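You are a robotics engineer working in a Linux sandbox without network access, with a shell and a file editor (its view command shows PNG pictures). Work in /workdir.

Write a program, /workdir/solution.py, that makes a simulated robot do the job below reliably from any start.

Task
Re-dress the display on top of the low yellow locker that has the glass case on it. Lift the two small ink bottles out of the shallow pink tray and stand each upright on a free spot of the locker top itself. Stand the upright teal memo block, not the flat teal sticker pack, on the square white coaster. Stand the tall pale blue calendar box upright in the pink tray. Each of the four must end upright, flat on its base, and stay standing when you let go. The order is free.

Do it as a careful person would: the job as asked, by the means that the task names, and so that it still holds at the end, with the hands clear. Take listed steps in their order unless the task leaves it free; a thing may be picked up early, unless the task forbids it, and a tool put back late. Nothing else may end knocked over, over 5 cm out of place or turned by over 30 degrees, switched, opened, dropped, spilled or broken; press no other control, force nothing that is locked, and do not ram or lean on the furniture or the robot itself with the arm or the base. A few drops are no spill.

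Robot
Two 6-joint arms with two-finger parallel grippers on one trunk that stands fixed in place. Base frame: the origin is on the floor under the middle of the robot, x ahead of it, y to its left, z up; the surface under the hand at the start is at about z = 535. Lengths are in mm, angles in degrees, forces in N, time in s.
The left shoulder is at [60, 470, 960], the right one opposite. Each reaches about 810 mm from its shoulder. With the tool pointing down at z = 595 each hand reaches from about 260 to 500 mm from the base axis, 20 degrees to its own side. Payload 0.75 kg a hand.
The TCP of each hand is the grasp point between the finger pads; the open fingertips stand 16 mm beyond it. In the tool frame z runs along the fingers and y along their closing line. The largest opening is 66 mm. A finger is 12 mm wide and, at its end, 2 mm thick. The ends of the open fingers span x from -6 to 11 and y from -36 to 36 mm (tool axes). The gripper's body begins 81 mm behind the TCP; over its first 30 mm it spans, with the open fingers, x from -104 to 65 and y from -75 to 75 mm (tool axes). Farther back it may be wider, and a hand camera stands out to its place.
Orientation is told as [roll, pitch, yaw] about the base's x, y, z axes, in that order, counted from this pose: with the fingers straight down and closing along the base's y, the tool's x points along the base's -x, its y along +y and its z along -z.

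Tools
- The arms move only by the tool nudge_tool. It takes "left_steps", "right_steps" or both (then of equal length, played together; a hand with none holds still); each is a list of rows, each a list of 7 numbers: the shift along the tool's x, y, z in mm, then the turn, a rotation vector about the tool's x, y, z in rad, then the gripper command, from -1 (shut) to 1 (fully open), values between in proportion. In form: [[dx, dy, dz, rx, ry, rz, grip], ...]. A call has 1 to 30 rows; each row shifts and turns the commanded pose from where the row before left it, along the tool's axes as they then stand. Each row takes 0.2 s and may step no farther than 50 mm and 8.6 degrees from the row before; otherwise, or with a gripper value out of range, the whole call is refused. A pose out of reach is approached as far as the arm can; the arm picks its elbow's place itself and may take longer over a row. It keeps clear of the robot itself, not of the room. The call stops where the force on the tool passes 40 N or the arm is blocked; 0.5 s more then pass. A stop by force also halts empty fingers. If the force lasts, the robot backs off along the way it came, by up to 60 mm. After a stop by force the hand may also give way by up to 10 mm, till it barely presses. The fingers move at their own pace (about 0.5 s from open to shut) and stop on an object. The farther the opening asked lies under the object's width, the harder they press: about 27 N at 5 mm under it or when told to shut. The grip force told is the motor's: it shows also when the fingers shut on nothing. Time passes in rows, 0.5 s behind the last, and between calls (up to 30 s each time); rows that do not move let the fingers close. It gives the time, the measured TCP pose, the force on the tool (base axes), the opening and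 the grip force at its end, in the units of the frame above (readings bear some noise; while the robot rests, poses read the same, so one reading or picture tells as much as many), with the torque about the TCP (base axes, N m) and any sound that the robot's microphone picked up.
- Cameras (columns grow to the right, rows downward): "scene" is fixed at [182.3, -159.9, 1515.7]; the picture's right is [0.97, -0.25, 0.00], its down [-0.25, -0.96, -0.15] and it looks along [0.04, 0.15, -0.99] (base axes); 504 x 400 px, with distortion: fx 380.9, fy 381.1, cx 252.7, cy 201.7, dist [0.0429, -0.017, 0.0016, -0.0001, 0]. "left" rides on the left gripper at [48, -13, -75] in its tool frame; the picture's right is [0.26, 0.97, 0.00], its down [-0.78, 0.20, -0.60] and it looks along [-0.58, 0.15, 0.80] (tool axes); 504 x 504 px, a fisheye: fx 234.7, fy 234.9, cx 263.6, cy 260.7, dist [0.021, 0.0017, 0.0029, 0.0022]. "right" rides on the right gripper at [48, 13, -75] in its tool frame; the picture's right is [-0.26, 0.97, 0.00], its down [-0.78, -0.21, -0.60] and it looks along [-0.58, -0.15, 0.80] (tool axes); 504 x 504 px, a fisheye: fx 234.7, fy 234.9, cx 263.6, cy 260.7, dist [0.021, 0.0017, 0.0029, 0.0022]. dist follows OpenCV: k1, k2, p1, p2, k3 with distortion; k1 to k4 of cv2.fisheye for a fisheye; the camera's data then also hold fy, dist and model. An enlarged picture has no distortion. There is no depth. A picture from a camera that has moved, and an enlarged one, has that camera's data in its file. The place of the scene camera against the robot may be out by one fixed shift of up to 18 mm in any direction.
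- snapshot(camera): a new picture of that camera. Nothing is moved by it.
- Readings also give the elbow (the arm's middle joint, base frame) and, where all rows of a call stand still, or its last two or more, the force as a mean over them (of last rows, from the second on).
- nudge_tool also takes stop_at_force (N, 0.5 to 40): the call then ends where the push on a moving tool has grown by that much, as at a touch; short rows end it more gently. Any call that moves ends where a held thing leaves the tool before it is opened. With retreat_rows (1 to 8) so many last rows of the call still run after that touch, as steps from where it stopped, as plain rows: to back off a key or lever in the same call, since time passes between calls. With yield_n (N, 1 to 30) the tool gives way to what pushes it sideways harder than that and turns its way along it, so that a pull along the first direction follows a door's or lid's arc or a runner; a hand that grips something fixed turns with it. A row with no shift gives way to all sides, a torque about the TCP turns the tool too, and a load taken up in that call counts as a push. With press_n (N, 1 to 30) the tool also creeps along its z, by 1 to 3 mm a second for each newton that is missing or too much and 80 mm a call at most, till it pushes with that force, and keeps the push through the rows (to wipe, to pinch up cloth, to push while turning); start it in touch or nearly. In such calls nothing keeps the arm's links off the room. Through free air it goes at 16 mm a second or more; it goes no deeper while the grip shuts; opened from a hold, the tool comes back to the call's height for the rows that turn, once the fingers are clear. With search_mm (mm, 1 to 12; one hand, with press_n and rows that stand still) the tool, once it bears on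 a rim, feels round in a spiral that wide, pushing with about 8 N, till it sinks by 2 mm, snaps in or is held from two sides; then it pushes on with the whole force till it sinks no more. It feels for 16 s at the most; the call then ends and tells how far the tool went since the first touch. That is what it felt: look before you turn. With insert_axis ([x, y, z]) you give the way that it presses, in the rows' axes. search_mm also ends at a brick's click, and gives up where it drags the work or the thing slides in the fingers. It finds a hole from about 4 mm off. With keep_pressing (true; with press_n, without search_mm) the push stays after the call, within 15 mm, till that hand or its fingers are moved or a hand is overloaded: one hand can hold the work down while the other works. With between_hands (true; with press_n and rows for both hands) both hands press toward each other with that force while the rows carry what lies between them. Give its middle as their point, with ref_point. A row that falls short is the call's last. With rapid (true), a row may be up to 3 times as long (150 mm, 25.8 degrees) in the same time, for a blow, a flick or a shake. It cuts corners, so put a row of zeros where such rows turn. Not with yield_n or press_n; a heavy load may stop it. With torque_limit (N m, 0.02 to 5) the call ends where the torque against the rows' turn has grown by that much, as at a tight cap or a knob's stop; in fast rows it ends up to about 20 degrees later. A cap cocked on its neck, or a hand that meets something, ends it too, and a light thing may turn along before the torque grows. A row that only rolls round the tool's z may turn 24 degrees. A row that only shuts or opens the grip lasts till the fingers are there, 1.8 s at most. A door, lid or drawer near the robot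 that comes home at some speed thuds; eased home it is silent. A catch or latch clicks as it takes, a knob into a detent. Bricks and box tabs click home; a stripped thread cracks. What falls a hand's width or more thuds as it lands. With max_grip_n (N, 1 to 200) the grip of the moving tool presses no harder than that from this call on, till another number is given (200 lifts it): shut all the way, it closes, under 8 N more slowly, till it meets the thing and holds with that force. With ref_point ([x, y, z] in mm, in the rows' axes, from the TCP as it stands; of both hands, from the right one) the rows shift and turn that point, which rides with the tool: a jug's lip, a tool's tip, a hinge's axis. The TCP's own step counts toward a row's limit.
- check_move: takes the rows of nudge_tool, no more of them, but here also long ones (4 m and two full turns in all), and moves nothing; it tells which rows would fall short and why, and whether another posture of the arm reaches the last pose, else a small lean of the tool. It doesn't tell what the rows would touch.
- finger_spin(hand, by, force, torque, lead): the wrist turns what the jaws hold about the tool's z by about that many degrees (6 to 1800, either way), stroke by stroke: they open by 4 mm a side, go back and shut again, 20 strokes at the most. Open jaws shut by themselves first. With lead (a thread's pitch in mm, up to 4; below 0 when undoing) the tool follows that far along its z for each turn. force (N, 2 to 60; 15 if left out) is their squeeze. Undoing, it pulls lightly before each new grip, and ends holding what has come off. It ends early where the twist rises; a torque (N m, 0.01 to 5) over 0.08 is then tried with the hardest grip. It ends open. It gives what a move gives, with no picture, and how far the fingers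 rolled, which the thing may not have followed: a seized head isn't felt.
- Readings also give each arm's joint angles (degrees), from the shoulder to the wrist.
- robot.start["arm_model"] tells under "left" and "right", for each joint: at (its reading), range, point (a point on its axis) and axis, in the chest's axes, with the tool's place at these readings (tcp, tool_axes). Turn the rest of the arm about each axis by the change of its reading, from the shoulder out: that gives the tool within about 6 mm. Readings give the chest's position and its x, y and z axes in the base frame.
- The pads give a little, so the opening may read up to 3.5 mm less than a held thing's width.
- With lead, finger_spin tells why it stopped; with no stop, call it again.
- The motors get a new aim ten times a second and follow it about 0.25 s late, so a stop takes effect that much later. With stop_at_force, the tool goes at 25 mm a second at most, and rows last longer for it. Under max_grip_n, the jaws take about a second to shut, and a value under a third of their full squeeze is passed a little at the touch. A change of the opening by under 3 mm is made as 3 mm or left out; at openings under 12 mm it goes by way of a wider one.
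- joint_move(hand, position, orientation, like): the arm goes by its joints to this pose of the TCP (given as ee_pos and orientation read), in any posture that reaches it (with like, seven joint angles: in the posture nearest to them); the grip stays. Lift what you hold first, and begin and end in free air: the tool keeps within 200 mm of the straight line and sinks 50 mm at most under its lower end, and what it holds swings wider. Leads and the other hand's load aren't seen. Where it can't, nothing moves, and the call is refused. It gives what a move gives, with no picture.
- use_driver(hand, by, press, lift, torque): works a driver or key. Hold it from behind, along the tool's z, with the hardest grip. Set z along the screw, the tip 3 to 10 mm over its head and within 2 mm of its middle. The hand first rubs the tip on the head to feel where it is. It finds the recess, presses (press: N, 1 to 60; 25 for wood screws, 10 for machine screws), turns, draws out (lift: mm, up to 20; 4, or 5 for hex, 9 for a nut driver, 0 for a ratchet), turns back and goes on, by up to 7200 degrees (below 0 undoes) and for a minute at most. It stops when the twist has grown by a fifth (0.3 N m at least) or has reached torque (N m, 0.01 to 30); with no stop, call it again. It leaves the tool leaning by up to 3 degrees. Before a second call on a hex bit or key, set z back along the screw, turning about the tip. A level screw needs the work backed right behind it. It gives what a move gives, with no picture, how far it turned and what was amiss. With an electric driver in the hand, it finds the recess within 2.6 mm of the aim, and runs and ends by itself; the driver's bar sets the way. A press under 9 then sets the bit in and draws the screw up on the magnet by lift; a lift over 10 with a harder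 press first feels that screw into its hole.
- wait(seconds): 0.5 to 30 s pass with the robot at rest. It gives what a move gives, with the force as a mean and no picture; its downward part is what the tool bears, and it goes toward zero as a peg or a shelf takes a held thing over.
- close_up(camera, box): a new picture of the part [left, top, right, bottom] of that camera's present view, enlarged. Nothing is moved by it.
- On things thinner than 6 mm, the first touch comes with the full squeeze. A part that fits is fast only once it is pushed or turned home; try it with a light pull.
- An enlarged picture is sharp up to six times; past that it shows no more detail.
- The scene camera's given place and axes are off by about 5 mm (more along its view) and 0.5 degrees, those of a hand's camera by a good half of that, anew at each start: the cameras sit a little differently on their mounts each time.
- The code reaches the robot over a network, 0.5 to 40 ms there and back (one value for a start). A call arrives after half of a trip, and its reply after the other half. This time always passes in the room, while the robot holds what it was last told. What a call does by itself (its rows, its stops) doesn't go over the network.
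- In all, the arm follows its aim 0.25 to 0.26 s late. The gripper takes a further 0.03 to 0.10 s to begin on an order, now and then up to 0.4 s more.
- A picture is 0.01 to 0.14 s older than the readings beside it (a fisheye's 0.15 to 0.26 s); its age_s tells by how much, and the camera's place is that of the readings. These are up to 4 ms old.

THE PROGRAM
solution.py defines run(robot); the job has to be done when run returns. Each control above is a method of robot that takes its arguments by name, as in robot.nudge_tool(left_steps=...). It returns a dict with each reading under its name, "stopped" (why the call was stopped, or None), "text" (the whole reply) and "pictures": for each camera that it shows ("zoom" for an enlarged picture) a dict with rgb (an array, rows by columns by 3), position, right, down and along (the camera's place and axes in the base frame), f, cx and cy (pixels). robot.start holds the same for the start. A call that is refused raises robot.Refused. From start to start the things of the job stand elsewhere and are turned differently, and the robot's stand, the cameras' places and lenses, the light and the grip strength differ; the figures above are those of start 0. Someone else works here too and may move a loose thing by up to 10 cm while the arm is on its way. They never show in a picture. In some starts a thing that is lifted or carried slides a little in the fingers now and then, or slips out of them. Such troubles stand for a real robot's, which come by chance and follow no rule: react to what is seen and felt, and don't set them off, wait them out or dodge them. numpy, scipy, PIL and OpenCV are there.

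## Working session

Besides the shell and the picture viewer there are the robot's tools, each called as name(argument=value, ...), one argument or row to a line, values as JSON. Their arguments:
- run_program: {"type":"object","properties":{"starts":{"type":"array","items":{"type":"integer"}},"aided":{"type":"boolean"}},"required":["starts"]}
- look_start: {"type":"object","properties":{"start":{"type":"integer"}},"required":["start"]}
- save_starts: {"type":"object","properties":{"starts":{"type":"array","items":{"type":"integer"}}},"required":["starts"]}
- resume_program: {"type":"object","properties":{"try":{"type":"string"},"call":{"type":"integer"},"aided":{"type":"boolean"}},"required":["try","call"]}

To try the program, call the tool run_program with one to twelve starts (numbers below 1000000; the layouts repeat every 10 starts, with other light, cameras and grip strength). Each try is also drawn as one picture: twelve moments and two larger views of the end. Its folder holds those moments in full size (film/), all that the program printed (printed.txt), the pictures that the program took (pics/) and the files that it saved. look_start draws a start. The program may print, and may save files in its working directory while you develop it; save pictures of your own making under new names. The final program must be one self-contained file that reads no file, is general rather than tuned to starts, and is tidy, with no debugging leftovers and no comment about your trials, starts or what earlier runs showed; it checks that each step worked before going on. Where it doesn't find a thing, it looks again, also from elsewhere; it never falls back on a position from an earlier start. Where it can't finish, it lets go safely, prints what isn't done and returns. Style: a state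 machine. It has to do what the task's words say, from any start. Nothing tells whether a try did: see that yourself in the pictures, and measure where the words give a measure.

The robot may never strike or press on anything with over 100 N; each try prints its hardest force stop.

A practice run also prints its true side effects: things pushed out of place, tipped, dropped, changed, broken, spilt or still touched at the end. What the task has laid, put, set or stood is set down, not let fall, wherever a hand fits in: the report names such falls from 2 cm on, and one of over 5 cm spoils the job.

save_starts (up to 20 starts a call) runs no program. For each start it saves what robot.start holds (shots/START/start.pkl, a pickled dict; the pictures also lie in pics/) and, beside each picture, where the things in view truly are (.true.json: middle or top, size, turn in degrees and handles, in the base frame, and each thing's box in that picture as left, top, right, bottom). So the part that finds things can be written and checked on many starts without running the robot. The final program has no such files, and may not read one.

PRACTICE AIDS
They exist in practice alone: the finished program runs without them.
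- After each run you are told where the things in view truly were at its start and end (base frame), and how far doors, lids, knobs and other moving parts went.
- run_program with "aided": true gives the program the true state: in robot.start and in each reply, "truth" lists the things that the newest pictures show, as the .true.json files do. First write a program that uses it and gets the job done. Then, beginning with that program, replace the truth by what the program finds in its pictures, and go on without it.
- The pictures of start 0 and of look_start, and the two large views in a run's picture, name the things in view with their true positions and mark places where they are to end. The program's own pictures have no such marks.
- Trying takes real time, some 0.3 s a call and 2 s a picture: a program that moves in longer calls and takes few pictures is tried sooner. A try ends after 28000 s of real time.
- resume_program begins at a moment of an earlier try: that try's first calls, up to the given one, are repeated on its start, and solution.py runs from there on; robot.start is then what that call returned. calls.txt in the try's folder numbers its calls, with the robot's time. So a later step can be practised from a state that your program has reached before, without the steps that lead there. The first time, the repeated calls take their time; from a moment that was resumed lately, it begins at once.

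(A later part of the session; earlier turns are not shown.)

View /workdir/view/p.png

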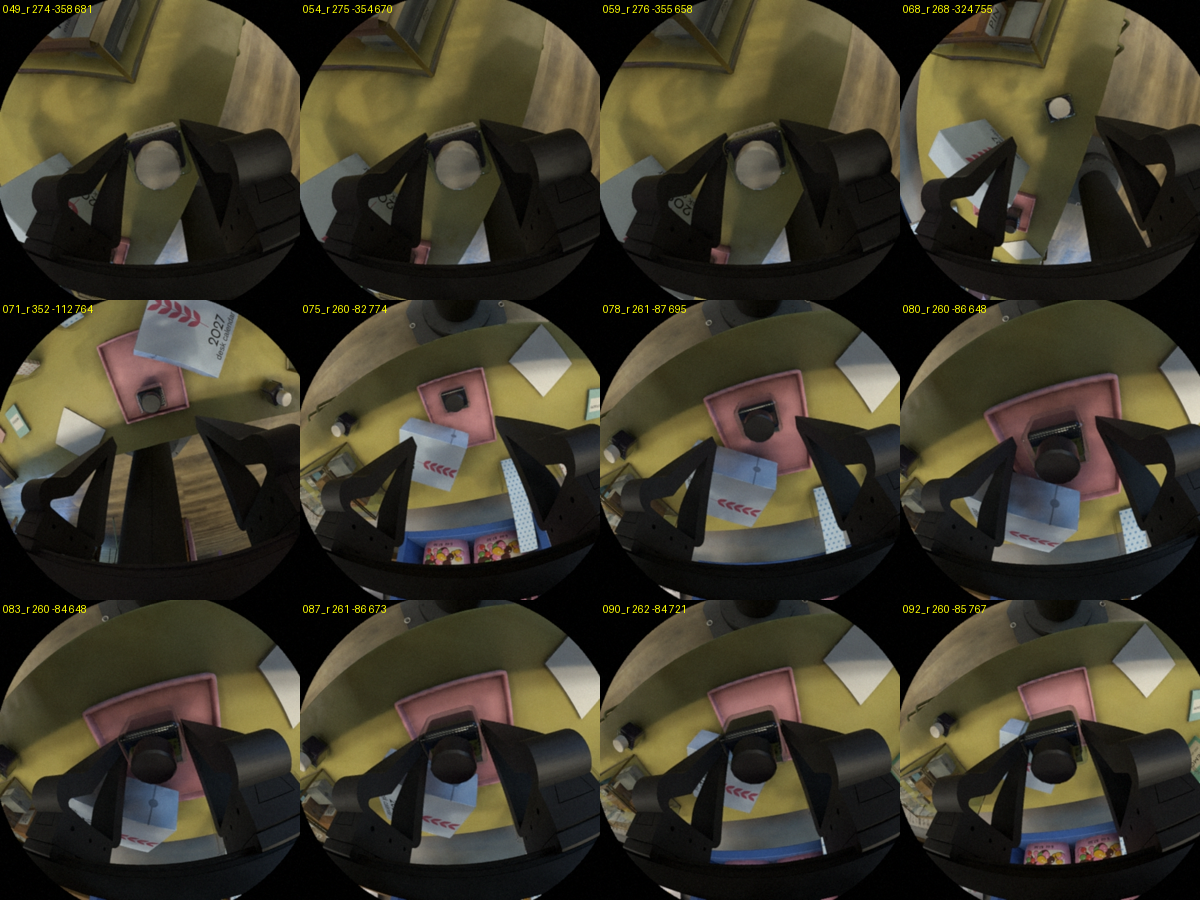

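```bash
cd /workdir; ls; wc -l src/*.py; cat src/f_plan.py
```

```text
dev
pics
runs
shots
solution.py
src
start0
view
  198 src/a_geometry.py
  128 src/b_things.py
  219 src/c_view.py
  193 src/d_arm.py
  428 src/e_world.py
  268 src/f_plan.py
  393 src/g_job.py
 1827 total


# ------------------------------------------------------------------ planning

BASES = {"white-capped bottle": "locker", "black-capped bottle": "locker",
         "calendar box": "tray", "memo block": "coaster"}
HOVER = 85.0  # how far behind the grasp the hand stops to look
LIFT = 29.0  # how high things are carried: well clear of the tray's rim
STRAY = 80.0  # kept free round the old place of a thing that has gone astray
OVERHUNG = 80.0  # from this far behind the middle of the top, the shelf is too near


def backed(pose, distance):
    """The tool's pose drawn back along its fingers."""
    return pose @ frame(vec(0, 0, -distance))


def gaps(solid, poses, other, pose):
    """The distance of a solid at many poses from another one, where it is under 30 mm."""
    gap = other.distance(pose, placed(poses, solid.centre[None])[:, 0]) - solid.radius
    near = gap < 30
    if near.any():
        gap[near] = np.minimum(other.distance(pose, placed(poses[near], solid.skin)).min(-1),
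                               solid.distance(poses[near], placed(pose, other.skin)).min(-1))
    return gap


def cheapest(costs, count):
    order = np.argsort(costs)[:count]
    return order[costs[order] < BARRED]


class Planner:
    """Chooses grasps, places and ways by their cost in reach and clearance."""

    def __init__(self, world):
        self.world = world
        self.tried = []  # tool poses of earlier grasps, not to be repeated if there are others
        self.hurried = False  # the held thing is to be put down as near by as can be

    def crowding(self, parts, poses, ignore=None):
        """A cost for bringing these parts near anything but the ignored thing."""
        parts = [(solid, poses @ local) for solid, local in parts]
        cost = np.max([self.world.chart.crowding(placed(at, solid.skin)) for solid, at in parts], 0)
        for thing in self.world.known:
            for other in thing.hard if thing is not ignore else ():
                gap = np.min([gaps(solid, at, other, thing.pose) for solid, at in parts], 0)
                tall = placed(thing.pose, other.corners)[:, 2].max() > TOP + 20
                cost += closeness(gap, 25 if tall else 6)
        return cost

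    def access(self, arm, thing, poses):
        """A cost for going in to these poses and out again with the hand open."""
        way = [poses, backed(poses, 45), backed(poses, HOVER)]
        return np.max([self.crowding(arm.parts(OPEN), at, thing) for at in way], 0) + arm.strain(way[-1])

    def grasps(self, arm, thing):
        """Tool poses that hold the thing by two flat sides, with a cost for being awkward."""
        corners = placed(thing.pose, thing.solids[0].corners)
        bottom, top = corners[:, 2].min(), corners[:, 2].max()
        height = top - (30 if top - bottom > 60 else 15)
        poses, costs = [np.zeros((0, 4, 4))], [[]]
        for axis, width in zip(thing.pose[:3, :3].T, thing.size):
            if width > OPEN - 15 or abs(axis[2]) > 0.5:
                continue
            length = np.ptp(corners @ np.cross(axis, (0, 0, 1)))
            flip, lean, skew, along, higher = grid([0, 180], np.arange(-48, 49, 6), np.arange(-12, 13, 4),
                                                   [-0.3, -0.15, 0, 0.15, 0.3], [0, 4, 9, 14])
            level = flat(*thing.middle[:2], height, np.arctan2(axis[1], axis[0]) + (flip - 90) * DEG)
            poses.append(level @ frame(vec(along * length, 0, higher), vec(0, lean * DEG, 0))
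                         @ frame(turn=vec(skew * DEG, 0, 0)) @ TOOL_DOWN)
            costs.append((lean / 20) ** 2 + (skew / 2.2) ** 2 + (12 * along) ** 2 + (higher / 5) ** 2)
        poses, costs = np.concatenate(poses), np.concatenate(costs)
        for pose in self.tried:
            costs = costs + 10 * ramp(offset(pose, poses), 25, 0)
        return poses, costs + 0.002 * offset(arm.pose, poses)

    def room(self, thing, spots, height=0):
        """How much free space the thing would have all round it at this height over these spots."""
        world = self.world
        room = [world.chart.read(world.chart.to_clutter, spots) - 15, world.inland(spots) - 15]
        room += [] if height else [world.chart.read(world.chart.to_doubt, spots)]
        room += [other.solids[0].distance(other.pose, spots + (0, 0, 2)) - STRAY * other.astray
                 for other in world.known if other is not thing and not other.furniture and other.top > TOP + height]
        return np.min(room, 0) - np.hypot(*thing.size[:2]) / 2

    def spots(self, arm, thing):
        """Free spots on the locker top, with a cost for being far, tight or in the way of later work."""
        world = self.world
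        spots = world.chart.cells[::4, ::4].reshape(-1, 3)
        spots = spots[placed(inverse(world.things["locker"].pose), spots)[:, 0] < OVERHUNG]
        room = self.room(thing, spots)
        cost = 8 * ramp(room, 40, 10) ** 2 + BARRED * (room < 10)
        reach = np.linalg.norm((spots - arm.shoulder)[:, :2], axis=1)
        cost += 3 * ramp(reach, 450, 560) + BARRED * (reach > 590)
        home = world.things[BASES[thing.name]]
        aim = thing if self.hurried or home.furniture or not home.known else home
        cost += np.linalg.norm(spots - aim.pose[:3, 3], axis=1) / (25 if self.hurried else 100)
        lanes = np.linspace(vec(*thing.pose[:2, 3], TOP), spots, 9)[1:]
        cost += 10 * ramp(self.room(thing, lanes, LIFT).min(0), 10, -40)
        for name in ("calendar box", "memo block"):
            other, base = world.things[name], world.things[BASES[name]]
            if other is not thing and other.known and base.known:
                spin = (heading(base.pose) - heading(other.pose) + np.pi / 2) % np.pi - np.pi / 2
                end = flat(*base.pose[:3, 3], heading(other.pose) + spin)
                sweep = between(other.pose, end, spin, np.linspace(0, 1, 12))
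                cost += 16 * ramp(other.solids[0].distance(sweep, spots + (0, 0, 30)).min(0), 55, 25)
        best = cheapest(cost, 200)
        spots, cost = spots[best], cost[best]
        for other in world.known:
            if thing.small and other.small and other is not thing and other.bottom > TOP + 2 and len(best):
                lanes = np.linspace(other.pose[:3, 3], spots, 9)  # that bottle will need a spot and a way, too
                near = np.linalg.norm(lanes[:, None] - spots[:, None], axis=-1).min(0)
                cost = cost + (cost - cost[0] + 14 * ramp(near, 90, 55)).min(1)
        return spots, cost

    def second_grasp(self, arm, thing, poses):
        """A cost for taking a bottle that lies at these poses from over its cap, so that it can be stood up."""
        middles = placed(poses, thing.solids[0].centre[None])[:, 0] + (0, 0, 4)
        tools = (frame(middles, vec(0, 0, np.arctan2(poses[:, 1, 2], poses[:, 0, 2])))
                 @ frame(turn=(0, 36 * DEG, 0)) @ flat(0, 0, 0, np.pi) @ TOOL_DOWN)
        costs = arm.strain(tools)
        within = costs < BARRED
        if within.any():
            costs[within] += self.access(arm, thing, tools[within])
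        return costs

    def goals(self, arm, thing, base):
        """Poses for the thing on this base, with their costs."""
        if base.furniture:
            spots, costs = self.spots(arm, thing)
            stances = thing.stances()
            index, yaw, tilt = grid(np.arange(len(spots)), heading(thing.pose) + np.arange(0, 360, 30) * DEG,
                                    np.arange(len(stances)))
            goals, costs = frame(spots[index], vec(0, 0, yaw)) @ stances[tilt], costs[index] + 3 * tilt ** 2
            lying = goals[:, 2, 2] < 0.5
            costs[lying] += 40 + self.second_grasp(arm, thing, goals[lying])
            return goals, costs
        yaw = np.arange(0, 360, 180 if base.name == "tray" else 45) * DEG
        return base.pose @ flat(0, 0, 4, yaw), 0.5 * np.abs(np.sin(2 * yaw))

    def pairs(self, arm, thing, base, grasps, costs, slack=0):
        """The cheapest pairs of one of these grasps and a goal, the best first: costs, grasps, goals."""
        goals, goal_costs = self.goals(arm, thing, base)
        i, j = grid(np.arange(len(grasps)), np.arange(len(goals)))
        totals = np.full(len(i), BARRED)
        if len(i):
            ends = goals[j] @ inverse(thing.pose) @ grasps[i]
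            twist = np.abs(arm.joints(ends)[:, 5] - arm.joints(grasps)[i, 5])
            costs = costs[i] + goal_costs[j] + arm.strain(ends) + (0.6 if thing.small else 2) * twist
            order = cheapest(costs, 3000)
            for batch in (order[k:k + 150] for k in range(0, len(order), 150)):
                if costs[batch[0]] < totals.min() + slack:
                    totals[batch] = costs[batch] + self.access(arm, thing, ends[batch])
        best = cheapest(totals, 400)
        return totals[best], grasps[i[best]], goals[j[best]]

    def pick(self, thing, base):
        """The best arm and grasp for taking the thing to this base."""
        plans = []
        for arm in self.world.arms:
            grasps, costs = self.grasps(arm, thing)
            if not len(grasps):
                continue
            costs = costs + arm.strain(grasps)
            if not thing.upright:
                costs += 40 * ramp(grasps[:, :3, 2] @ thing.pose[:3, 2], -0.65, -0.3)
            best = cheapest(costs, 1200)
            if not len(best):
                continue
            grasps, costs = grasps[best], costs[best] + self.access(arm, thing, grasps[best])
            costs += closeness(np.min([gaps(solid, grasps, own, thing.pose)
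                                       for solid in arm.body for own in thing.hard], 0), 15)
            best = cheapest(costs, 500)
            if base.furniture:  # there are many spots, so a few unlike grasps will do
                best = best[unlike(grasps[best], 12)[:24]]
            costs, grasps, _ = self.pairs(arm, thing, base, grasps[best], costs[best])
            plans += zip(costs[:1], [arm], grasps)
        return min(plans, key=lambda plan: plan[0], default=(BARRED, None, None))

    def delivery(self, arm, base):
        """The goal on this base for the held thing that is cheapest with the way there counted in."""
        thing, best, least = arm.load, None, BARRED
        costs, _, goals = self.pairs(arm, thing, base, arm.pose[None], np.zeros(1), slack=10)
        for k in unlike(goals, 45)[:8]:
            over = raised(goals[k], TOP + LIFT - goals[k, 2, 3]) @ inverse(thing.hold)
            cost = costs[k] + self.route(arm, over, least - costs[k] - 2)[0]
            if cost < least:
                best, least = goals[k], cost
        return best

    def refuge(self, arm):
        """A level place close by for the held thing, if there is one: base, goal and the corners of a low way."""
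        thing, world = arm.load, self.world
        tray, home = world.things["tray"], world.things[BASES[thing.name]]
        x, y, spin = grid(*[np.arange(-56, 57, 7)] * 2, np.array([0, -20, 20]) * DEG)
        spots = thing.pose[:3, 3] + vec(x, y, 0)
        goals = flat(spots[:, 0], spots[:, 1], world.floor(spots), heading(thing.pose) + spin)
        feet = world.floor(placed(goals, block(0.7 * thing.size[0], thing.size[1] + 16, 0)))
        costs = BARRED * (np.ptp(feet, axis=1) > 1)
        for rim in tray.hard[1:] if tray.known else ():
            costs += closeness(gaps(thing.solids[0], goals, rim, tray.pose) - 4, 16)
        if home.known and not home.furniture:  # its own place may be about as near
            own = self.goals(arm, thing, home)[0]
            goals, costs = np.concatenate([goals, own]), np.r_[costs, BARRED * (offset(thing.pose, own) > 90) - 6]
        steps, ends = difference(thing.pose, goals), goals @ inverse(thing.hold)
        costs += np.linalg.norm(steps[:, :2], axis=1) / 4 + 10 * np.abs(steps[:, 5])
        costs += self.risk(arm, raised(ends, 5)) + self.access(arm, thing, ends)
        if any(other.astray for other in world.known):
            costs += BARRED * (self.room(thing, vec(goals[:, 0, 3], goals[:, 1, 3], TOP)) < 0)
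        best, least = None, BARRED / 10
        for k, height in itertools.product(cheapest(costs, 12), (10, 21) if thing.pose[2, 2] > 0.7 else ()):
            way = [raised(arm.pose, max(0, TOP + height - thing.bottom)),
                   raised(ends[k], TOP + height - goals[k, 2, 3])]
            cost = costs[k] + height / 2 + self.risk(arm, arm.line(*way, 15)).max()
            if cost < least:
                best, least = (world.things["locker"] if k < len(spots) else home, goals[k], way), cost
        return best

    def risk(self, arm, poses):
        """A cost for passing through these poses with the hand as it is, and with what it holds."""
        load = [(solid, arm.load.hold) for solid in arm.load.hard] if arm.load else []
        cost = arm.strain(poses) + self.crowding(arm.parts() + load, poses, arm.load)
        if arm.load:
            cost += closeness(self.world.inland((poses @ arm.load.hold)[:, :3, 3]) - 12, 35)
        return cost

    def retreat(self, arm, distance):
        """Where to draw the open hand back to: along its fingers, or more upward if the arm cannot do that."""
        upward, length = grid([0, 0.5, 1], distance * np.array([1, 0.5, 0.1]))
        poses = raised(backed(arm.pose, length * (1 - upward)), length * upward)
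        return poses[np.argmin(self.risk(arm, poses) + 80 * upward + 3 * (distance - length))]

    def ways(self, arm, start, goal):
        """Corners of ways to the goal with a cost for being roundabout: straight, round or over, by the joints."""
        across = np.cross(unit((goal - start)[:3, 3]), (0, 0, 1))
        options = sorted(
            (lift / (3.5 if arm.load else 25) + abs(aside) / 40 + 0.3 * (along != 0.5) + (share != along),
             lift, aside, along, share)
            for lift in (0, 15, 45, 95, 150, 215) for aside in (0, -45, 45, -90, 90, -140, 140)
            for along in (0.5, 0.25, 0.75) for share in (along, 0.0, 1.0))
        for cost, lift, aside, along, share in options:
            height = max(start[2, 3], goal[2, 3]) + lift
            first, last = (raised(pose, height - pose[2, 3]) for pose in (start, goal))
            via = between(first, last, arm.spin(first, last), np.array([share]))[0]
            via[:3, 3] = (first + along * (last - first))[:3, 3] + aside * across
            yield cost, [first] + ([via] if aside or share != along else []) + [last, goal]
        for lift in (0, 15, 45, 95, 150):
            first, last = raised(start, lift), raised(goal, lift)
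            vias = arm.links(np.linspace(*arm.joints(np.array([first, last])), 6)[1:-1])[2]
            yield options[-1][0] + lift / 10, [first, *vias, last, goal]

    def route(self, arm, goal, budget=BARRED):
        """Cost and corners of the best clear way to the goal."""
        start = arm.pose
        ends = self.risk(arm, np.array([start, goal]))
        excused = ends[0] if ends[0] >= BARRED else 0  # from a tight place, it must only get no worse
        best, least = None, min(budget, BARRED / 2) + excused
        for cost, corners in self.ways(arm, start, goal) if ends[1] < BARRED else ():
            if cost + ends.max() >= least:
                break
            corners = [b for a, b in zip([start] + corners, corners) if offset(a, b) > 0.01] or [goal]
            way = np.concatenate([arm.line(a, b, 30) for a, b in zip([start] + corners, corners)])
            risks = self.risk(arm, way)
            cost += risks.max() + 15 * (risks >= BARRED).sum()
            if cost < least:
                best, least = corners, cost
        return (least - excused, best) if best else (BARRED, None)
```

```bash
cd /workdir; cat src/g_job.py
```

```text
# ------------------------------------------------------------- state machine

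ATTEMPTS = 10  # for each thing
TROUBLES = 25  # in all
LEG = 50.0  # how far a thing is carried between two looks
EMPTY = 5.0  # fingers this close together hold nothing
SLIDE = 13.0  # a thing that has moved this far in the fingers is taken anew
TRAY_INSIDE = (66.0, 51.0)  # half length and half width


class Job:
    """Each state does one step, checks it, and returns the next state."""

    def __init__(self, robot):
        self.world = World(robot)
        self.planner = Planner(self.world)
        self.things = self.world.things
        self.attempts = dict.fromkeys(BASES, 0)
        self.troubles = self.rounds = 0
        self.setbacks = 0  # troubles since the present thing was taken
        self.arm = self.thing = self.base = None
        self.grasp = None  # the tool's pose in the thing's frame
        self.goal = None  # the thing's pose in its base's frame
        self.first_hold = None  # how it sat in the fingers when it was taken
        self.trusted_hold = self.trusted_width = None  # how it sat when the present move was planned

    def run(self):
        state = self.survey
        while state:
            try:
                state = state()
            except (Trouble, self.world.robot.Refused) as trouble:
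                print(f"{state.__name__}: {trouble}")
                self.troubles += 1
                state = self.recover if self.troubles < TROUBLES + 5 else None
        for name in self.undone():
            print(f"Not done: the {name} does not stand on the {BASES[name]}.")

    # --- checks

    def stands(self, thing):
        """Whether the thing has been stood upright where it is to end."""
        base = self.things[BASES[thing.name]]
        if not (thing.known and base.known) or thing.dropped or self.world.holder(thing):
            return False
        if thing.pose[2, 2] < np.cos(3.2 * DEG):
            return False
        foot = placed(thing.pose, block(*thing.size[:2], 0))
        if base.furniture:
            others = [other for other in self.world.known if other is not thing and not other.furniture]
            return self.world.inland(foot).min() > 10 and all(
                other.solids[0].distance(other.pose, foot + (0, 0, 2)).min() > 4 for other in others)
        limits = TRAY_INSIDE if base.name == "tray" else (49.0, 49.0)
        blur = 1 if thing is self.thing else 6  # the others were last seen from afar
        return (np.abs(placed(inverse(base.pose), foot)[:, :2]) < np.add(limits, blur)).all()

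    def undone(self):
        return [name for name in BASES if not self.stands(self.things[name])]

    def missing(self):
        needed = [*BASES, *BASES.values(), "tall glass", "low glass"]
        return [thing for thing in self.things.values() if thing.name in needed and not thing.known]

    def agenda(self):
        """The things that can be taken on now: the bottles first, from right to left."""
        ready = [self.things[name] for name in self.undone()
                 if self.things[name].known and self.things[BASES[name]].known
                 and self.attempts[name] < ATTEMPTS and not self.in_the_way(self.things[BASES[name]])]
        return sorted(ready, key=lambda thing: thing.pose[1, 3] if thing.small else np.inf)

    def trust_hold(self):
        self.world.refresh()
        self.trusted_hold, self.trusted_width = self.thing.hold, self.arm.opening

    def confirm(self, thing):
        """Check the last picture, and the fingers if they hold the thing."""
        if not self.world.holder(thing):
            if not thing.in_sight:
                raise Trouble(f"the {thing.name} is not seen where it should be")
        elif ((thing.evidence < 0 and not thing.steady) or offset(self.trusted_hold, thing.hold) > SLIDE
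              or abs(self.arm.opening - self.trusted_width) > 3.5):
            raise Trouble(f"the {thing.name} does not sit in the fingers as it did")

    def in_the_way(self, base):
        """Whether a thing that belongs elsewhere is on this base."""
        others = [self.things[name] for name in BASES if BASES[name] != base.name]
        return not base.furniture and any(
            gaps(other.solids[0], other.pose[None], base.solids[0], base.pose)[0] < 0
            if other.known else base.name == "tray" and "bottle" in other.name for other in others)

    # --- moves

    def travel(self, arm, goal):
        """Go by a clear way; with a load, in short legs and with a look at it between them."""
        self.world.refresh()
        corners = self.planner.route(arm, goal)[1]
        if not corners:
            raise Trouble(f"there is no clear way for the {arm.name} hand")
        if not arm.load:
            return arm.move(*corners)
        stops = []
        for a, b in zip([arm.pose] + corners, corners):
            legs = int(offset(a, b) / LEG) + 1
            stops += list(between(a, b, arm.spin(a, b), np.arange(1, legs + 1) / legs))
        stops = np.array(stops)
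        clear = self.planner.risk(arm, stops) < BARRED
        for count, stop in enumerate(stops[:-1], 1):
            if offset(arm.pose, stop) > 12:
                arm.move(stop, speed=14)
                self.world.look(arm)
                self.confirm(arm.load)
                if (clear & (self.planner.risk(arm, stops) >= BARRED))[count:].any():
                    raise Trouble(f"the way for the {arm.load.name} is not clear after all")
        arm.move(goal, speed=14)

    def park(self, arm):
        goal = frame((300, 450 * arm.side, 850)) @ TOOL_DOWN
        if offset(arm.pose, goal) < 40:
            return
        if self.things["locker"].known:
            self.travel(arm, goal)
        else:  # the shelf may be close, so draw straight back before rising
            back = frame((min(0, 390 - arm.pose[0, 3]), 0, 0)) @ arm.pose
            arm.move(back, raised(back, max(0, goal[2, 3] - back[2, 3])), goal)

    def use(self, arm):
        for other in self.world.arms:
            if other is not arm:
                self.park(other)
        self.arm = arm

    def view_from_above(self, spot, turn):
        """Look down at this spot with the nearer hand, from above everything on the locker."""
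        arm = min(self.world.arms, key=lambda arm: np.linalg.norm(arm.shoulder - spot))
        self.use(arm)
        self.travel(arm, flat(np.clip(spot[0], 290, 380), spot[1], 790, turn * DEG) @ TOOL_DOWN)
        self.world.look(arm, self.things.values())

    def settle(self, target, watched, tolerance=2.0):
        """Go to target(), which follows what the pictures show, till the hand is there."""
        for _ in range(4):
            self.arm.reach(target())
            self.world.look(self.arm, doubted=watched)
            self.confirm(watched)
            error = offset(self.arm.pose, target())
            if error < tolerance or error > 25:
                break
        return error < 2 * tolerance

    def above(self, height):
        """The tool's pose that holds the thing this high over its goal."""
        return raised(self.base.pose @ self.goal, height) @ inverse(self.thing.hold)

    def hover(self, height):
        if not self.settle(lambda: self.above(height), self.thing):
            raise Trouble(f"the {self.thing.name} could not be lined up over the {self.base.name}")

    def face_base(self, over):
        """Go to this pose, or beside it where the held thing does not hide its base, and look."""
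        arm = self.arm
        ahead, aside = unit(over[:3, 0] * (1, 1, 0)), unit(over[:3, 1] * (1, 1, 0)) * arm.side
        shifts = [25 * aside, -45 * ahead, 60 * aside, -60 * aside, 0 * aside, 130 * aside, -130 * aside]
        poses = over[None] if self.base.furniture else frame(shifts) @ over
        costs = self.planner.risk(arm, poses) + 3 * np.arange(len(poses))
        for pose in poses[cheapest(costs, 7)]:
            self.travel(arm, pose)
            self.world.look(arm, doubted=None if self.base.furniture else self.base)
            self.confirm(self.thing)
            if self.base.astray:
                self.world.look(self.world.scene, doubted=self.base)
            if self.base.furniture or self.base.in_sight:
                return
        raise Trouble(f"the place on the {self.base.name} cannot be seen")

    # --- states

    def survey(self):
        """Clear the view and find everything, from more places as long as something is missing."""
        for arm in self.world.arms:
            self.park(arm)
        self.world.look(self.world.scene, self.things.values())
        for turn, y in ((0, -100), (0, 150), (40, -300), (-40, 300), (70, -50), (-70, 50)):
            missing = self.missing()
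            if not missing or (abs(turn) > 40 and not {t.name for t in missing} & {*BASES, *BASES.values()}):
                break
            guess = missing[0].pose
            if guess is None:
                guess = self.things["tray"].pose if missing[0].small else missing[0].hint
            spot = vec(340, y, TOP) if guess is None or abs(turn) == 40 else guess[:3, 3]
            self.view_from_above(spot, turn + (0, 25, -25)[self.rounds % 3])
        return self.choose

    def choose(self):
        """Take on the first thing that can be done now, by way of a free spot if need be."""
        self.planner.hurried = False
        for thing in self.agenda() if self.troubles < TROUBLES else ():
            for base in dict.fromkeys((self.things[BASES[thing.name]], self.things["locker"])):
                cost, arm, grasp = self.planner.pick(thing, base)
                if cost < BARRED:
                    self.attempts[thing.name] += 1
                    self.thing, self.base, self.grasp = thing, base, inverse(thing.pose) @ grasp
                    self.use(arm)
                    return self.approach
            print(f"No safe grasp for the {thing.name} as it is seen to stand.")
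        return self.finish

    def approach(self):
        """Go in by steps, looking each time; plan anew if the thing is no longer where it was."""
        arm, thing = self.arm, self.thing
        planned = thing.pose
        self.planner.tried.append(planned @ self.grasp)
        hovers = backed(planned @ self.grasp, HOVER + np.array([40, 20, 0]))
        self.travel(arm, hovers[np.argmin(self.planner.risk(arm, hovers) + (0, 4, 8))])
        self.world.look(arm, doubted=thing)
        self.confirm(thing)
        for distance in (48, 0):
            grasp = (thing.pose @ self.grasp)[None]
            cost = self.planner.access(arm, thing, grasp) + arm.strain(grasp)
            if offset(planned, thing.pose) > 20 or cost[0] >= BARRED:
                return self.choose
            if not self.settle(lambda: backed(thing.pose @ self.grasp, distance), thing, 2.5):
                raise Trouble(f"the fingers could not be set round the {thing.name}")
        return self.take

    def take(self):
        """Close the fingers and feel that they hold the thing."""
        arm, thing = self.arm, self.thing
        thing.handled = True
        arm.set_grip(0)
        if not thing.fits(arm.opening):
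            raise Trouble(f"the fingers closed to {arm.opening} mm, not on the {thing.name}")
        self.world.attach(arm, thing)
        self.world.look(arm)
        self.first_hold, self.setbacks, thing.dropped = thing.hold, 0, False
        return self.lift

    def lift(self):
        """Raise the thing to carrying height and see that it came along."""
        arm, thing = self.arm, self.thing
        self.trust_hold()
        arm.reach(raised(arm.pose, max(0, TOP + LIFT - thing.bottom)))
        self.world.look(arm)
        self.confirm(thing)
        self.trust_hold()
        return self.carry

    def carry(self):
        """Bring the thing over its place, and again if that is found to have changed."""
        arm, thing, base = self.arm, self.thing, self.base
        for _ in range(4):
            goal = self.planner.delivery(arm, base)
            if goal is None:
                raise Trouble(f"the {thing.name} cannot be brought to the {base.name} in this grasp")
            self.goal = inverse(base.pose) @ goal
            foreseen = self.planner.access(arm, thing, self.above(0)[None])[0]
            self.face_base(self.above(LIFT + TOP - goal[2, 3]))
            if self.in_the_way(base):
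                raise Trouble(f"the {base.name} is not free")
            spot = vec(*placed(goal, vec(0, 0, [thing.size[2] / 2]))[0, :2], [TOP])
            if (offset(goal, base.pose @ self.goal) < 15
                    and self.planner.access(arm, thing, self.above(0)[None])[0] < foreseen + 5
                    and (not base.furniture or self.planner.room(thing, spot)[0] > 8)):
                return self.line_up
        raise Trouble(f"the place for the {thing.name} keeps changing")

    def line_up(self):
        """Bring the thing right over its place, still clear of any rim."""
        self.arm.move(self.above(LIFT + TOP - (self.base.pose @ self.goal)[2, 3]), speed=12)
        self.hover(18)
        return self.set_down

    def set_down(self):
        """Lower the thing in small steps till the arm no longer follows."""
        arm, thing = self.arm, self.thing
        self.hover(6)
        stalls = 0
        for _ in range(6):
            before = arm.pose[2, 3]
            height = before - self.above(0)[2, 3]
            arm.move(self.above(height - 4), speed=3)
            if not thing.small and arm.opening > self.trusted_width + 0.7:
                raise Trouble(f"the {thing.name} pries the fingers apart, so it is not level")
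            if before - arm.pose[2, 3] < 2.7:
                stalls += 1
                if height < (5 if stalls == 1 else 8):
                    return self.release
                if stalls > 1:
                    break
        raise Trouble(f"the {thing.name} did not come to rest on the {self.base.name}")

    def put_down(self):
        """Lower the thing where it is till it rests."""
        arm, shortfall = self.arm, 0
        for _ in range(60):
            goal = raised(arm.pose, -5)
            arm.move(goal, speed=4)
            shortfall = 0.6 * shortfall + arm.pose[2, 3] - goal[2, 3]
            if shortfall > 3.2:
                break
        return self.release

    def release(self):
        """Open, draw back, and see that the thing stands."""
        arm, thing = self.arm, self.thing
        arm.set_grip(min(OPEN, arm.opening + 9) if thing.small else OPEN)
        self.world.detach(arm)
        if thing.small:  # the fingertips may touch the ground, so they rise before they open wide
            arm.move(raised(arm.pose, 7), speed=4)
            arm.set_grip(OPEN)
        arm.move(self.planner.retreat(arm, HOVER + 15), speed=14)
        self.world.look(arm, doubted=thing)
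        self.confirm(thing)
        return self.choose

    def recover(self):
        """Feel whether the thing is still in hand."""
        if self.arm is None:
            return self.survey
        if self.arm.load:
            self.arm.set_grip(0)
            if self.arm.opening > EMPTY and self.setbacks < 7:
                return self.try_again
            self.thing.dropped = True
        return self.back_off

    def try_again(self):
        """Go on with the thing in hand, unless it has slid far or the trouble comes back."""
        arm, thing = self.arm, self.thing
        self.setbacks += 1
        self.world.look(arm)
        if self.setbacks > 5 or (thing.evidence < 0 and not thing.fits(arm.opening)):
            return self.put_down
        if self.setbacks > 3 or offset(self.first_hold, thing.hold) > SLIDE or not thing.fits(arm.opening):
            return self.set_aside
        if self.setbacks > 2:
            self.base, self.planner.hurried = self.things["locker"], True
        return self.lift

    def set_aside(self):
        """Bring the thing low over the nearest level place, to be stood there and taken anew if need be."""
        refuge = self.planner.refuge(self.arm)
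        if not refuge:
            self.base, self.planner.hurried = self.things["locker"], True
            return self.lift if self.setbacks < 5 else self.put_down
        self.base, goal, way = refuge
        self.goal = inverse(self.base.pose) @ goal
        self.arm.move(*way, speed=7)
        self.trust_hold()
        if not self.base.furniture:
            self.hover(18)
        return self.set_down

    def back_off(self):
        """Get clear with the hand open, and give up what is no longer seen where it was."""
        arm = self.arm
        if arm.opening > EMPTY:
            arm.set_grip(OPEN)
        self.world.detach(arm)
        if arm.pose[2, 3] < 740:
            arm.move(self.planner.retreat(arm, 80), speed=14)
        arm.set_grip(OPEN)
        self.world.look(arm, doubted=self.thing)
        for sought in (self.thing, self.base):
            if sought and not sought.furniture and not sought.in_sight:
                sought.known = False
        return self.survey

    def finish(self):
        """With the hands clear, see once more that everything stands; go on if it does not."""
        for arm in self.world.arms:
            self.park(arm)
        self.world.look(self.world.scene, self.things.values())
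        self.rounds += 1
        for thing in (self.things[name] for name in {*BASES, *BASES.values()} - {"locker"}):
            if not (thing.known or thing.handled):  # what was seen before may have been something else
                thing.pose = thing.hint = None
            thing.known &= thing.evidence > -0.15
        if not self.undone() or self.rounds > 3 or self.troubles >= TROUBLES:
            return None
        return self.inspect

    def inspect(self):
        """Look at what is not done from near by, and from another side each time."""
        for thing in self.agenda():
            self.view_from_above(thing.middle, (-35, 0, 35)[self.rounds % 3])
            thing.known = thing.in_sight
        return self.survey


def run(robot):
    Job(robot).run()
```

```bash
cd /workdir; cat src/d_arm.py src/b_things.py
```

```text
# ---------------------------------------------------------------------- arms

def finger(side):
    profile = ((16, -6, 6, 2.5), (-40, -12, 30, 17), (-58, -15, 33, 19), (-85, -15, 22, 20))
    return Solid(np.array([(x, side * y, z) for z, *span, thick in profile
                           for x in span for y in (0, thick)], float))


FINGERS = {side: finger(side) for side in (-1, 1)}
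UPPER_ARM, FOREARM, WRIST = 305.9, 300.0, 200.0
LINK = Solid(block((-40, 330), 100, 120), pitch=400)
RAIL_SHADOW = Solid(block((-400, -100), 2000, (-100, -61)), pitch=2000)  # hidden from a hand's own camera
OPEN = 66.0
# Joints: waist, rise of the upper arm, bend of the elbow, then roll, pitch and roll of the wrist.
LOWEST = np.array([-150, 9.7, 15, -120, 12, -171]) * DEG
HIGHEST = np.array([150, 150, 150, 120, 120, 171]) * DEG
EASY = np.array([10, 5, 15, 30, 15, 20]) * DEG  # a comfortable distance from those limits
SAG = np.array([0, 0.42, 0.1, 0, 0, 0]) * DEG  # a joint trails its command by SAG +- FRICTION
FRICTION = np.array([0.12, 1.05, 0.28, 0.06, 0.1, 0.05]) * DEG
BEAM = Solid(block((-200, 177), 2000, (-182, -97)), pitch=2000)  # it carries the arms; from the chest
# Balls (x, y, z, radius) on forearm and hand that have to stay off that beam.
FOREARM_BALLS = np.array([(x, 0, 0, 26) for x in (150, 200, 250, 300)], float)
HAND_BALLS = np.array([(0, 0, -160, 28), (0, 0, -120, 28), (-78, 0, -112, 31), (50, 0, -77, 8),
                       (0, 63, -95, 15), (0, -63, -95, 15)], float)


def tool_pose(reply, hand):
    turn = Rotation.from_euler("xyz", reply[f"{hand}_orientation"], degrees=True)
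    return frame(reply[f"{hand}_ee_pos"], turn.as_rotvec()) @ TOOL_DOWN


class Trouble(Exception):
    """A step did not work."""


class Camera:
    """A camera on a carrier whose pose is read with a small error."""

    def __init__(self, name, read, picture):
        self.name, self.read = name, read
        self.mount = inverse(read) @ lens_pose(picture)
        self.error = np.zeros(6)
        self.influence = np.eye(6)  # how each part of the error moves the pose
        self.pose = self.last_look = read

    def locate(self):
        self.pose = nudged(self.read, self.error)


class Arm(Camera):
    """One arm. All poses that go in or out are true ones; the reading's error is allowed for."""

    def __init__(self, robot, name):
        super().__init__(name, tool_pose(robot.start, name), robot.start["pictures"][name])
        self.robot = robot
        self.side = 1 if name == "left" else -1
        self.chest = frame(robot.start["chest position"])
        self.shoulder = self.chest[:3, 3] + (60, 470 * self.side, 0)
        self.error = np.zeros(18)  # six parts each: in base axes, at the joints, in tool axes
        self.bias = np.zeros(3)  # from the reading of the tool's place to where its camera's pictures put it
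        self.grip = 1.0
        self.slack = np.zeros(6)  # where in its friction band each joint is, -1 to 1
        self.load = None
        self.body = [Solid(block((-24, 28), 150, (-112, -81))),
                     Solid(block(80, 80, (-240, -100)), pitch=20),
                     Solid(block((-104, -30), 46, (-145, -81))),
                     Solid(block((38, 65), sorted((0, -28 * self.side)), (-92, -62)))]
        self.take(robot.start)

    def take(self, reply):
        self.read = frame(self.bias) @ tool_pose(reply, self.name)
        self.opening = reply[f"{self.name}_gripper_width"]
        self.locate()

    def align(self, eye):
        """Make the reading agree with the camera's place that came with a picture."""
        shift = eye - (self.read @ self.mount)[:3, 3]
        self.bias, self.read = self.bias + shift, frame(shift) @ self.read
        self.locate()

    def locate(self):
        joints = self.solve(self.read) + self.error[6:12]
        tool, moved = self.links(joints)[2], self.links(joints + 1e-4 * np.eye(6))[2]
        self.pose = nudged(tool, self.error[:6]) @ frame(self.error[12:15], self.error[15:])
        self.influence = np.hstack([np.eye(6), difference(tool, moved).T / 1e-4,
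                                    np.kron(np.eye(2), self.pose[:3, :3])])

    def parts(self, opening=None):
        """The hand's solids with their poses in the tool frame."""
        half = (self.opening if opening is None else opening) / 2
        return ([(solid, frame((0, side * half, 0))) for side, solid in FINGERS.items()]
                + [(solid, np.eye(4)) for solid in self.body])

    def links(self, joints):
        """Frames of upper arm, forearm and tool for these joint angles."""
        waist, rise, bend, roll, pitch, twist = np.moveaxis(joints, -1, 0)
        upper = frame(self.shoulder, vec(0, 0, waist)) @ frame(turn=vec(0, -rise, 0))
        fore = upper @ frame((UPPER_ARM, 0, 0), vec(0, bend, 0))
        tool = (fore @ frame((FOREARM, 0, 0), vec(roll, 0, 0)) @ frame(turn=vec(0, pitch, 0))
                @ frame(turn=vec(twist, 0, 0)) @ frame((WRIST, 0, 0), (0, 90 * DEG, 0)))
        return upper, fore, tool

    def joints(self, poses):
        """The joint angles that the motors read at these poses."""
        tools = poses @ inverse(frame(self.error[12:15], self.error[15:]))
        return self.solve(nudged(tools, -self.error[:6])) - self.error[6:12]

    def solve(self, poses):
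        """The joint angles for which links() gives these poses of the tool."""
        x, y, z = np.moveaxis(poses[..., :3, 3] - WRIST * poses[..., :3, 2] - self.shoulder, -1, 0)
        stretch = (x * x + y * y + z * z - UPPER_ARM ** 2 - FOREARM ** 2) / (2 * UPPER_ARM * FOREARM)
        waist, bend = np.arctan2(y, x), np.arccos(np.clip(stretch, -1, 1))
        rise = np.arctan2(z, np.hypot(x, y)) + np.arctan2(FOREARM * np.sin(bend),
                                                          UPPER_ARM + FOREARM * np.cos(bend))
        fore = frame(turn=vec(0, 0, waist)) @ frame(turn=vec(0, bend - rise, 0))
        m = inverse(fore) @ poses @ frame(turn=(0, -90 * DEG, 0))
        return np.stack([waist, rise, bend, np.arctan2(m[..., 1, 0], -m[..., 2, 0]),
                         np.arccos(np.clip(m[..., 0, 0], -1, 1)),
                         np.arctan2(m[..., 0, 1], m[..., 0, 2])], -1)

    def strain(self, poses):
        """A cost for poses near the joints' limits or the robot's body; BARRED or more beyond."""
        joints = self.joints(poses)
        margin = np.minimum(joints - LOWEST, HIGHEST - joints)
        cost = (6 * ramp(margin, EASY, 0) ** 2 + 8 * ramp(margin, 0.6 * DEG, 0)
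                + BARRED * (margin < 0) * (1 - margin)).sum(-1)
        gap = np.min([(BEAM.distance(self.chest, placed(link, balls[:, :3])) - balls[:, 3]).min(-1)
                      for link, balls in zip(self.links(joints)[1:], (FOREARM_BALLS, HAND_BALLS))], 0)
        return cost + closeness(gap - 4, 25)

    def follow(self, poses):
        """Go through the poses, one a row, leading each joint by what friction holds it back."""
        joints = self.joints(np.array([self.pose, *poses]))
        if np.abs(np.diff(joints, axis=0)).max() > 90 * DEG:
            raise Trouble("the wrist cannot turn that way")
        slack = [self.slack]
        for change in np.diff(joints, axis=0):
            slack.append(np.clip(slack[-1] + change / (0.06 * DEG), -1, 1))
        commands = self.links(joints + SAG + FRICTION * np.array(slack))[2]
        rows = []
        for step in difference(np.eye(4), inverse(commands[:-1]) @ commands[1:]):
            count = int(max(np.linalg.norm(step[:3]) / 48, np.linalg.norm(step[3:]) / 0.145)) + 1
            rows += [np.r_[turned(frame(turn=-step[3:] * k / count), step[:3]), step[3:]] / count
                     for k in range(count)]
        self.slack = slack[-1]
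        self.play(rows + [np.zeros(6)] * 2)
        if offset(self.pose, poses[-1]) > 35:
            raise Trouble(f"the {self.name} arm fell short of its goal")

    def line(self, start, end, speed):
        """Poses in a straight line, at most speed mm or 7 degrees apart, with a soft start and end."""
        spin = self.spin(start, end)
        step = 10 * difference(*between(start, end, spin, np.array([0, 0.1])))
        length = max(np.linalg.norm(step[:3]) / speed, np.linalg.norm(step[3:]) / (7 * DEG))
        shares = np.linspace(0, 1, int(1.6 * length) + 3)[1:]
        return between(start, end, spin, shares - 0.095 * np.sin(2 * np.pi * shares))

    def move(self, *goals, speed=35.0):
        corners = [self.pose, *goals]
        self.follow(np.concatenate([self.line(a, b, speed) for a, b in zip(corners, corners[1:])]))

    def reach(self, goal, speed=12.0):
        """Move, and make up for what the soft joints fell short."""
        for count in range(5):
            before = offset(self.pose, goal)
            if before < 1.2 + 0.3 * count:
                break
            self.move(goal, speed=speed)
            if offset(self.pose, goal) > max(6.5, 0.7 * before):
                raise Trouble(f"the {self.name} hand is held back")

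    def spin(self, start, end):
        """The turn about the vertical from start to end, the way round that the wrist allows."""
        a, b = self.joints(np.array([start, end]))
        expected = (b - a) @ (1, 0, 0, -1, 0, -1)
        m = end[:3, :3] @ start[:3, :3].T
        angle = np.arctan2(m[1, 0] - m[0, 1], m[0, 0] + m[1, 1])
        return expected + (angle - expected + np.pi) % (2 * np.pi) - np.pi

        self.grip = 2 * opening / OPEN - 1
        self.play([np.zeros(6)] * 4)

    def play(self, rows):
        for first in range(0, len(rows), 30):
            steps = [[*map(float, row), self.grip] for row in rows[first:first + 30]]
            reply = self.robot.nudge_tool(**{f"{self.name}_steps": steps})
            self.take(reply)
            if reply["stopped"]:
                self.slack = np.zeros(6)
                raise Trouble(f"the {self.name} arm stopped: {reply['stopped']}")

# -------------------------------------------------------------------- things

class Thing:
    """A known shape (origin in the middle of its base) and where it is believed to be."""

    def __init__(self, name, solids, size=None, period=180, hard=None):
        self.name, self.solids, self.size = name, solids, size
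        self.hard = hard or solids  # what can be bumped into
        self.period = period * DEG  # it looks the same after this turn
        self.furniture = name == "locker"
        self.shown = [s for s in solids if s.colour]
        self.skin = np.vstack([s.skin for s in solids])
        self.pose = None
        self.hint = None  # where something first looked a little like it
        self.known = False  # found, and not missed since
        self.astray = False  # its place was seen empty, so it may be anywhere near by
        self.handled = False  # it may have been knocked over
        self.dropped = False  # it fell, and has not been set down since
        self.hold = None  # its pose in the tool frame while it is held
        self.sure_hold = None  # the last such pose that was beyond doubt
        self.grain = None  # the edges in the last picture that showed how it is held
        self.steady = False  # the last picture showed it unmoved in the fingers
        self.visible = 0.0  # share of its outline that the last picture could show
        self.sighting = 0.0  # share of that which the picture confirmed
        self.small = self.shown[-1].radius < 30

    @property
    def middle(self):
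        return placed(self.pose, self.solids[0].centre[None])[0]

    @property
    def bottom(self):
        return placed(self.pose, self.skin)[:, 2].min()

    @property
    def top(self):
        return placed(self.pose, self.skin)[:, 2].max()

    @property
    def upright(self):
        return self.pose[2, 2] > np.cos(10 * DEG)

    @property
    def in_sight(self):
        """Whether the last picture showed it where it is believed to be."""
        return self.visible >= 0.15 and self.sighting >= 0.5

    @property
    def beyond_doubt(self):
        return self.visible >= 0.25 and self.sighting >= 0.8

    @property
    def evidence(self):
        """How strongly the last picture spoke for its pose (or against it, below zero)."""
        return self.visible * (self.sighting - 0.5)

    def fits(self, opening):
        """Whether fingers this far apart can be holding it."""
        return min(abs(opening + 1.5 - width) for width in self.size) < 4

    def tilted(self, turns):
        """Its poses on a level surface when it is turned about its middle like this."""
        ways = frame(turn=np.multiply(turns, DEG)) @ frame(-vec(0, 0, self.size[2] / 2))
        return raised(ways, -placed(ways, self.skin)[..., 2].min(-1))

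    def rests(self):
        """The ways in which it may be found, the upright one first."""
        return self.tilted([(0, 0, 0), (90, 0, 0), (0, 90, 0)]) if self.handled else np.eye(4)[None]

    def stances(self):
        """The ways to set it down. A bottle that hangs askew rocks upright from an edge, or is laid on its side."""
        axis = np.cross(self.pose[2, :3], (0, 0, 1))
        axis = np.sign(axis) * (np.arange(3) == np.argmax(np.abs(axis)))
        askew = self.small and self.pose[2, 2] < np.cos(25 * DEG)
        return self.tilted(np.outer([0, 12, 24, 90] if askew else [0], axis))


def carton(name, size, colour, movable=False, period=180):
    solid = Solid(block(size[0], size[1], (0, size[2])), colour)
    return Thing(name, [solid], size if movable else None, period)


def tray(length, width, height, wall):
    rims = [block(length, sorted((side * width / 2, side * (width / 2 - wall))), (0, height)) for side in (-1, 1)]
    rims += [block(sorted((side * length / 2, side * (length / 2 - wall))), width, (0, height)) for side in (-1, 1)]
    hard = [Solid(corners) for corners in (block(length, width, (0, wall)), *rims)]
    return Thing("tray", [Solid(block(length, width, (0, height)), "pink")], hard=hard)


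def bottle(name, cap_colour):
    """Clear glass, the ink in it, and the cap."""
    solids = [Solid(block(42, 34, (0, 38))),
              Glossy(block(35.5, 27.5, (4, 32)), "not ground", 5, roughness=0.8),
              Solid(drum(13, 42, 56), cap_colour, 7)]
    return Thing(name, solids, (42, 34, 56), hard=solids[::2])


def bookmark_glass(name, height, lean, middle, colour):
    strips = placed(frame(middle, (0, lean * DEG, 0)), block(7, 36, 200))
    return Thing(name, [Solid(drum(34, 0, height)), Solid(strips, colour, 14, roughness=2)], period=1)


LOCKER_DEPTH = 400.0


def make_things():
    def long_top_edge(a, b):
        return a[2] == b[2] == 0 and a[0] == b[0]

    locker = Solid(block(LOCKER_DEPTH, 1100, (-400, 0)), "yellow", 20, long_top_edge)
    wall = Solid(block((LOCKER_DEPTH / 2 + 22, 400), 1800, (0, 900)), pitch=2000)
    shelf = Solid(block((151, 312), 322, (110, 750)), "shelf blue", 25, lambda a, b: min(a[2], b[2]) < 750, 3)
    margin = Solid(block((151, 312), 440, (110, 750)), pitch=25)
    return [
        Thing("locker", [locker, shelf, margin, wall]),
        tray(139.4, 109.4, 13.4, 4),
        carton("coaster", (95, 95, 4), "white", period=90),
        carton("memo block", (85, 30, 100), "teal", True),
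        carton("calendar box", (120, 45, 110), "pale blue", True),
        bottle("white-capped bottle", "white"),
        bottle("black-capped bottle", "dark"),
        carton("teal sticker pack", (55, 75, 8), "mint"),
        carton("pink sticker pack", (55, 75, 8), "salmon"),
        bookmark_glass("tall glass", 130, 15, (13, 0, 105), "cream"),
        bookmark_glass("low glass", 75, 28, (31, 0, 98), "pale blue"),
    ]
```

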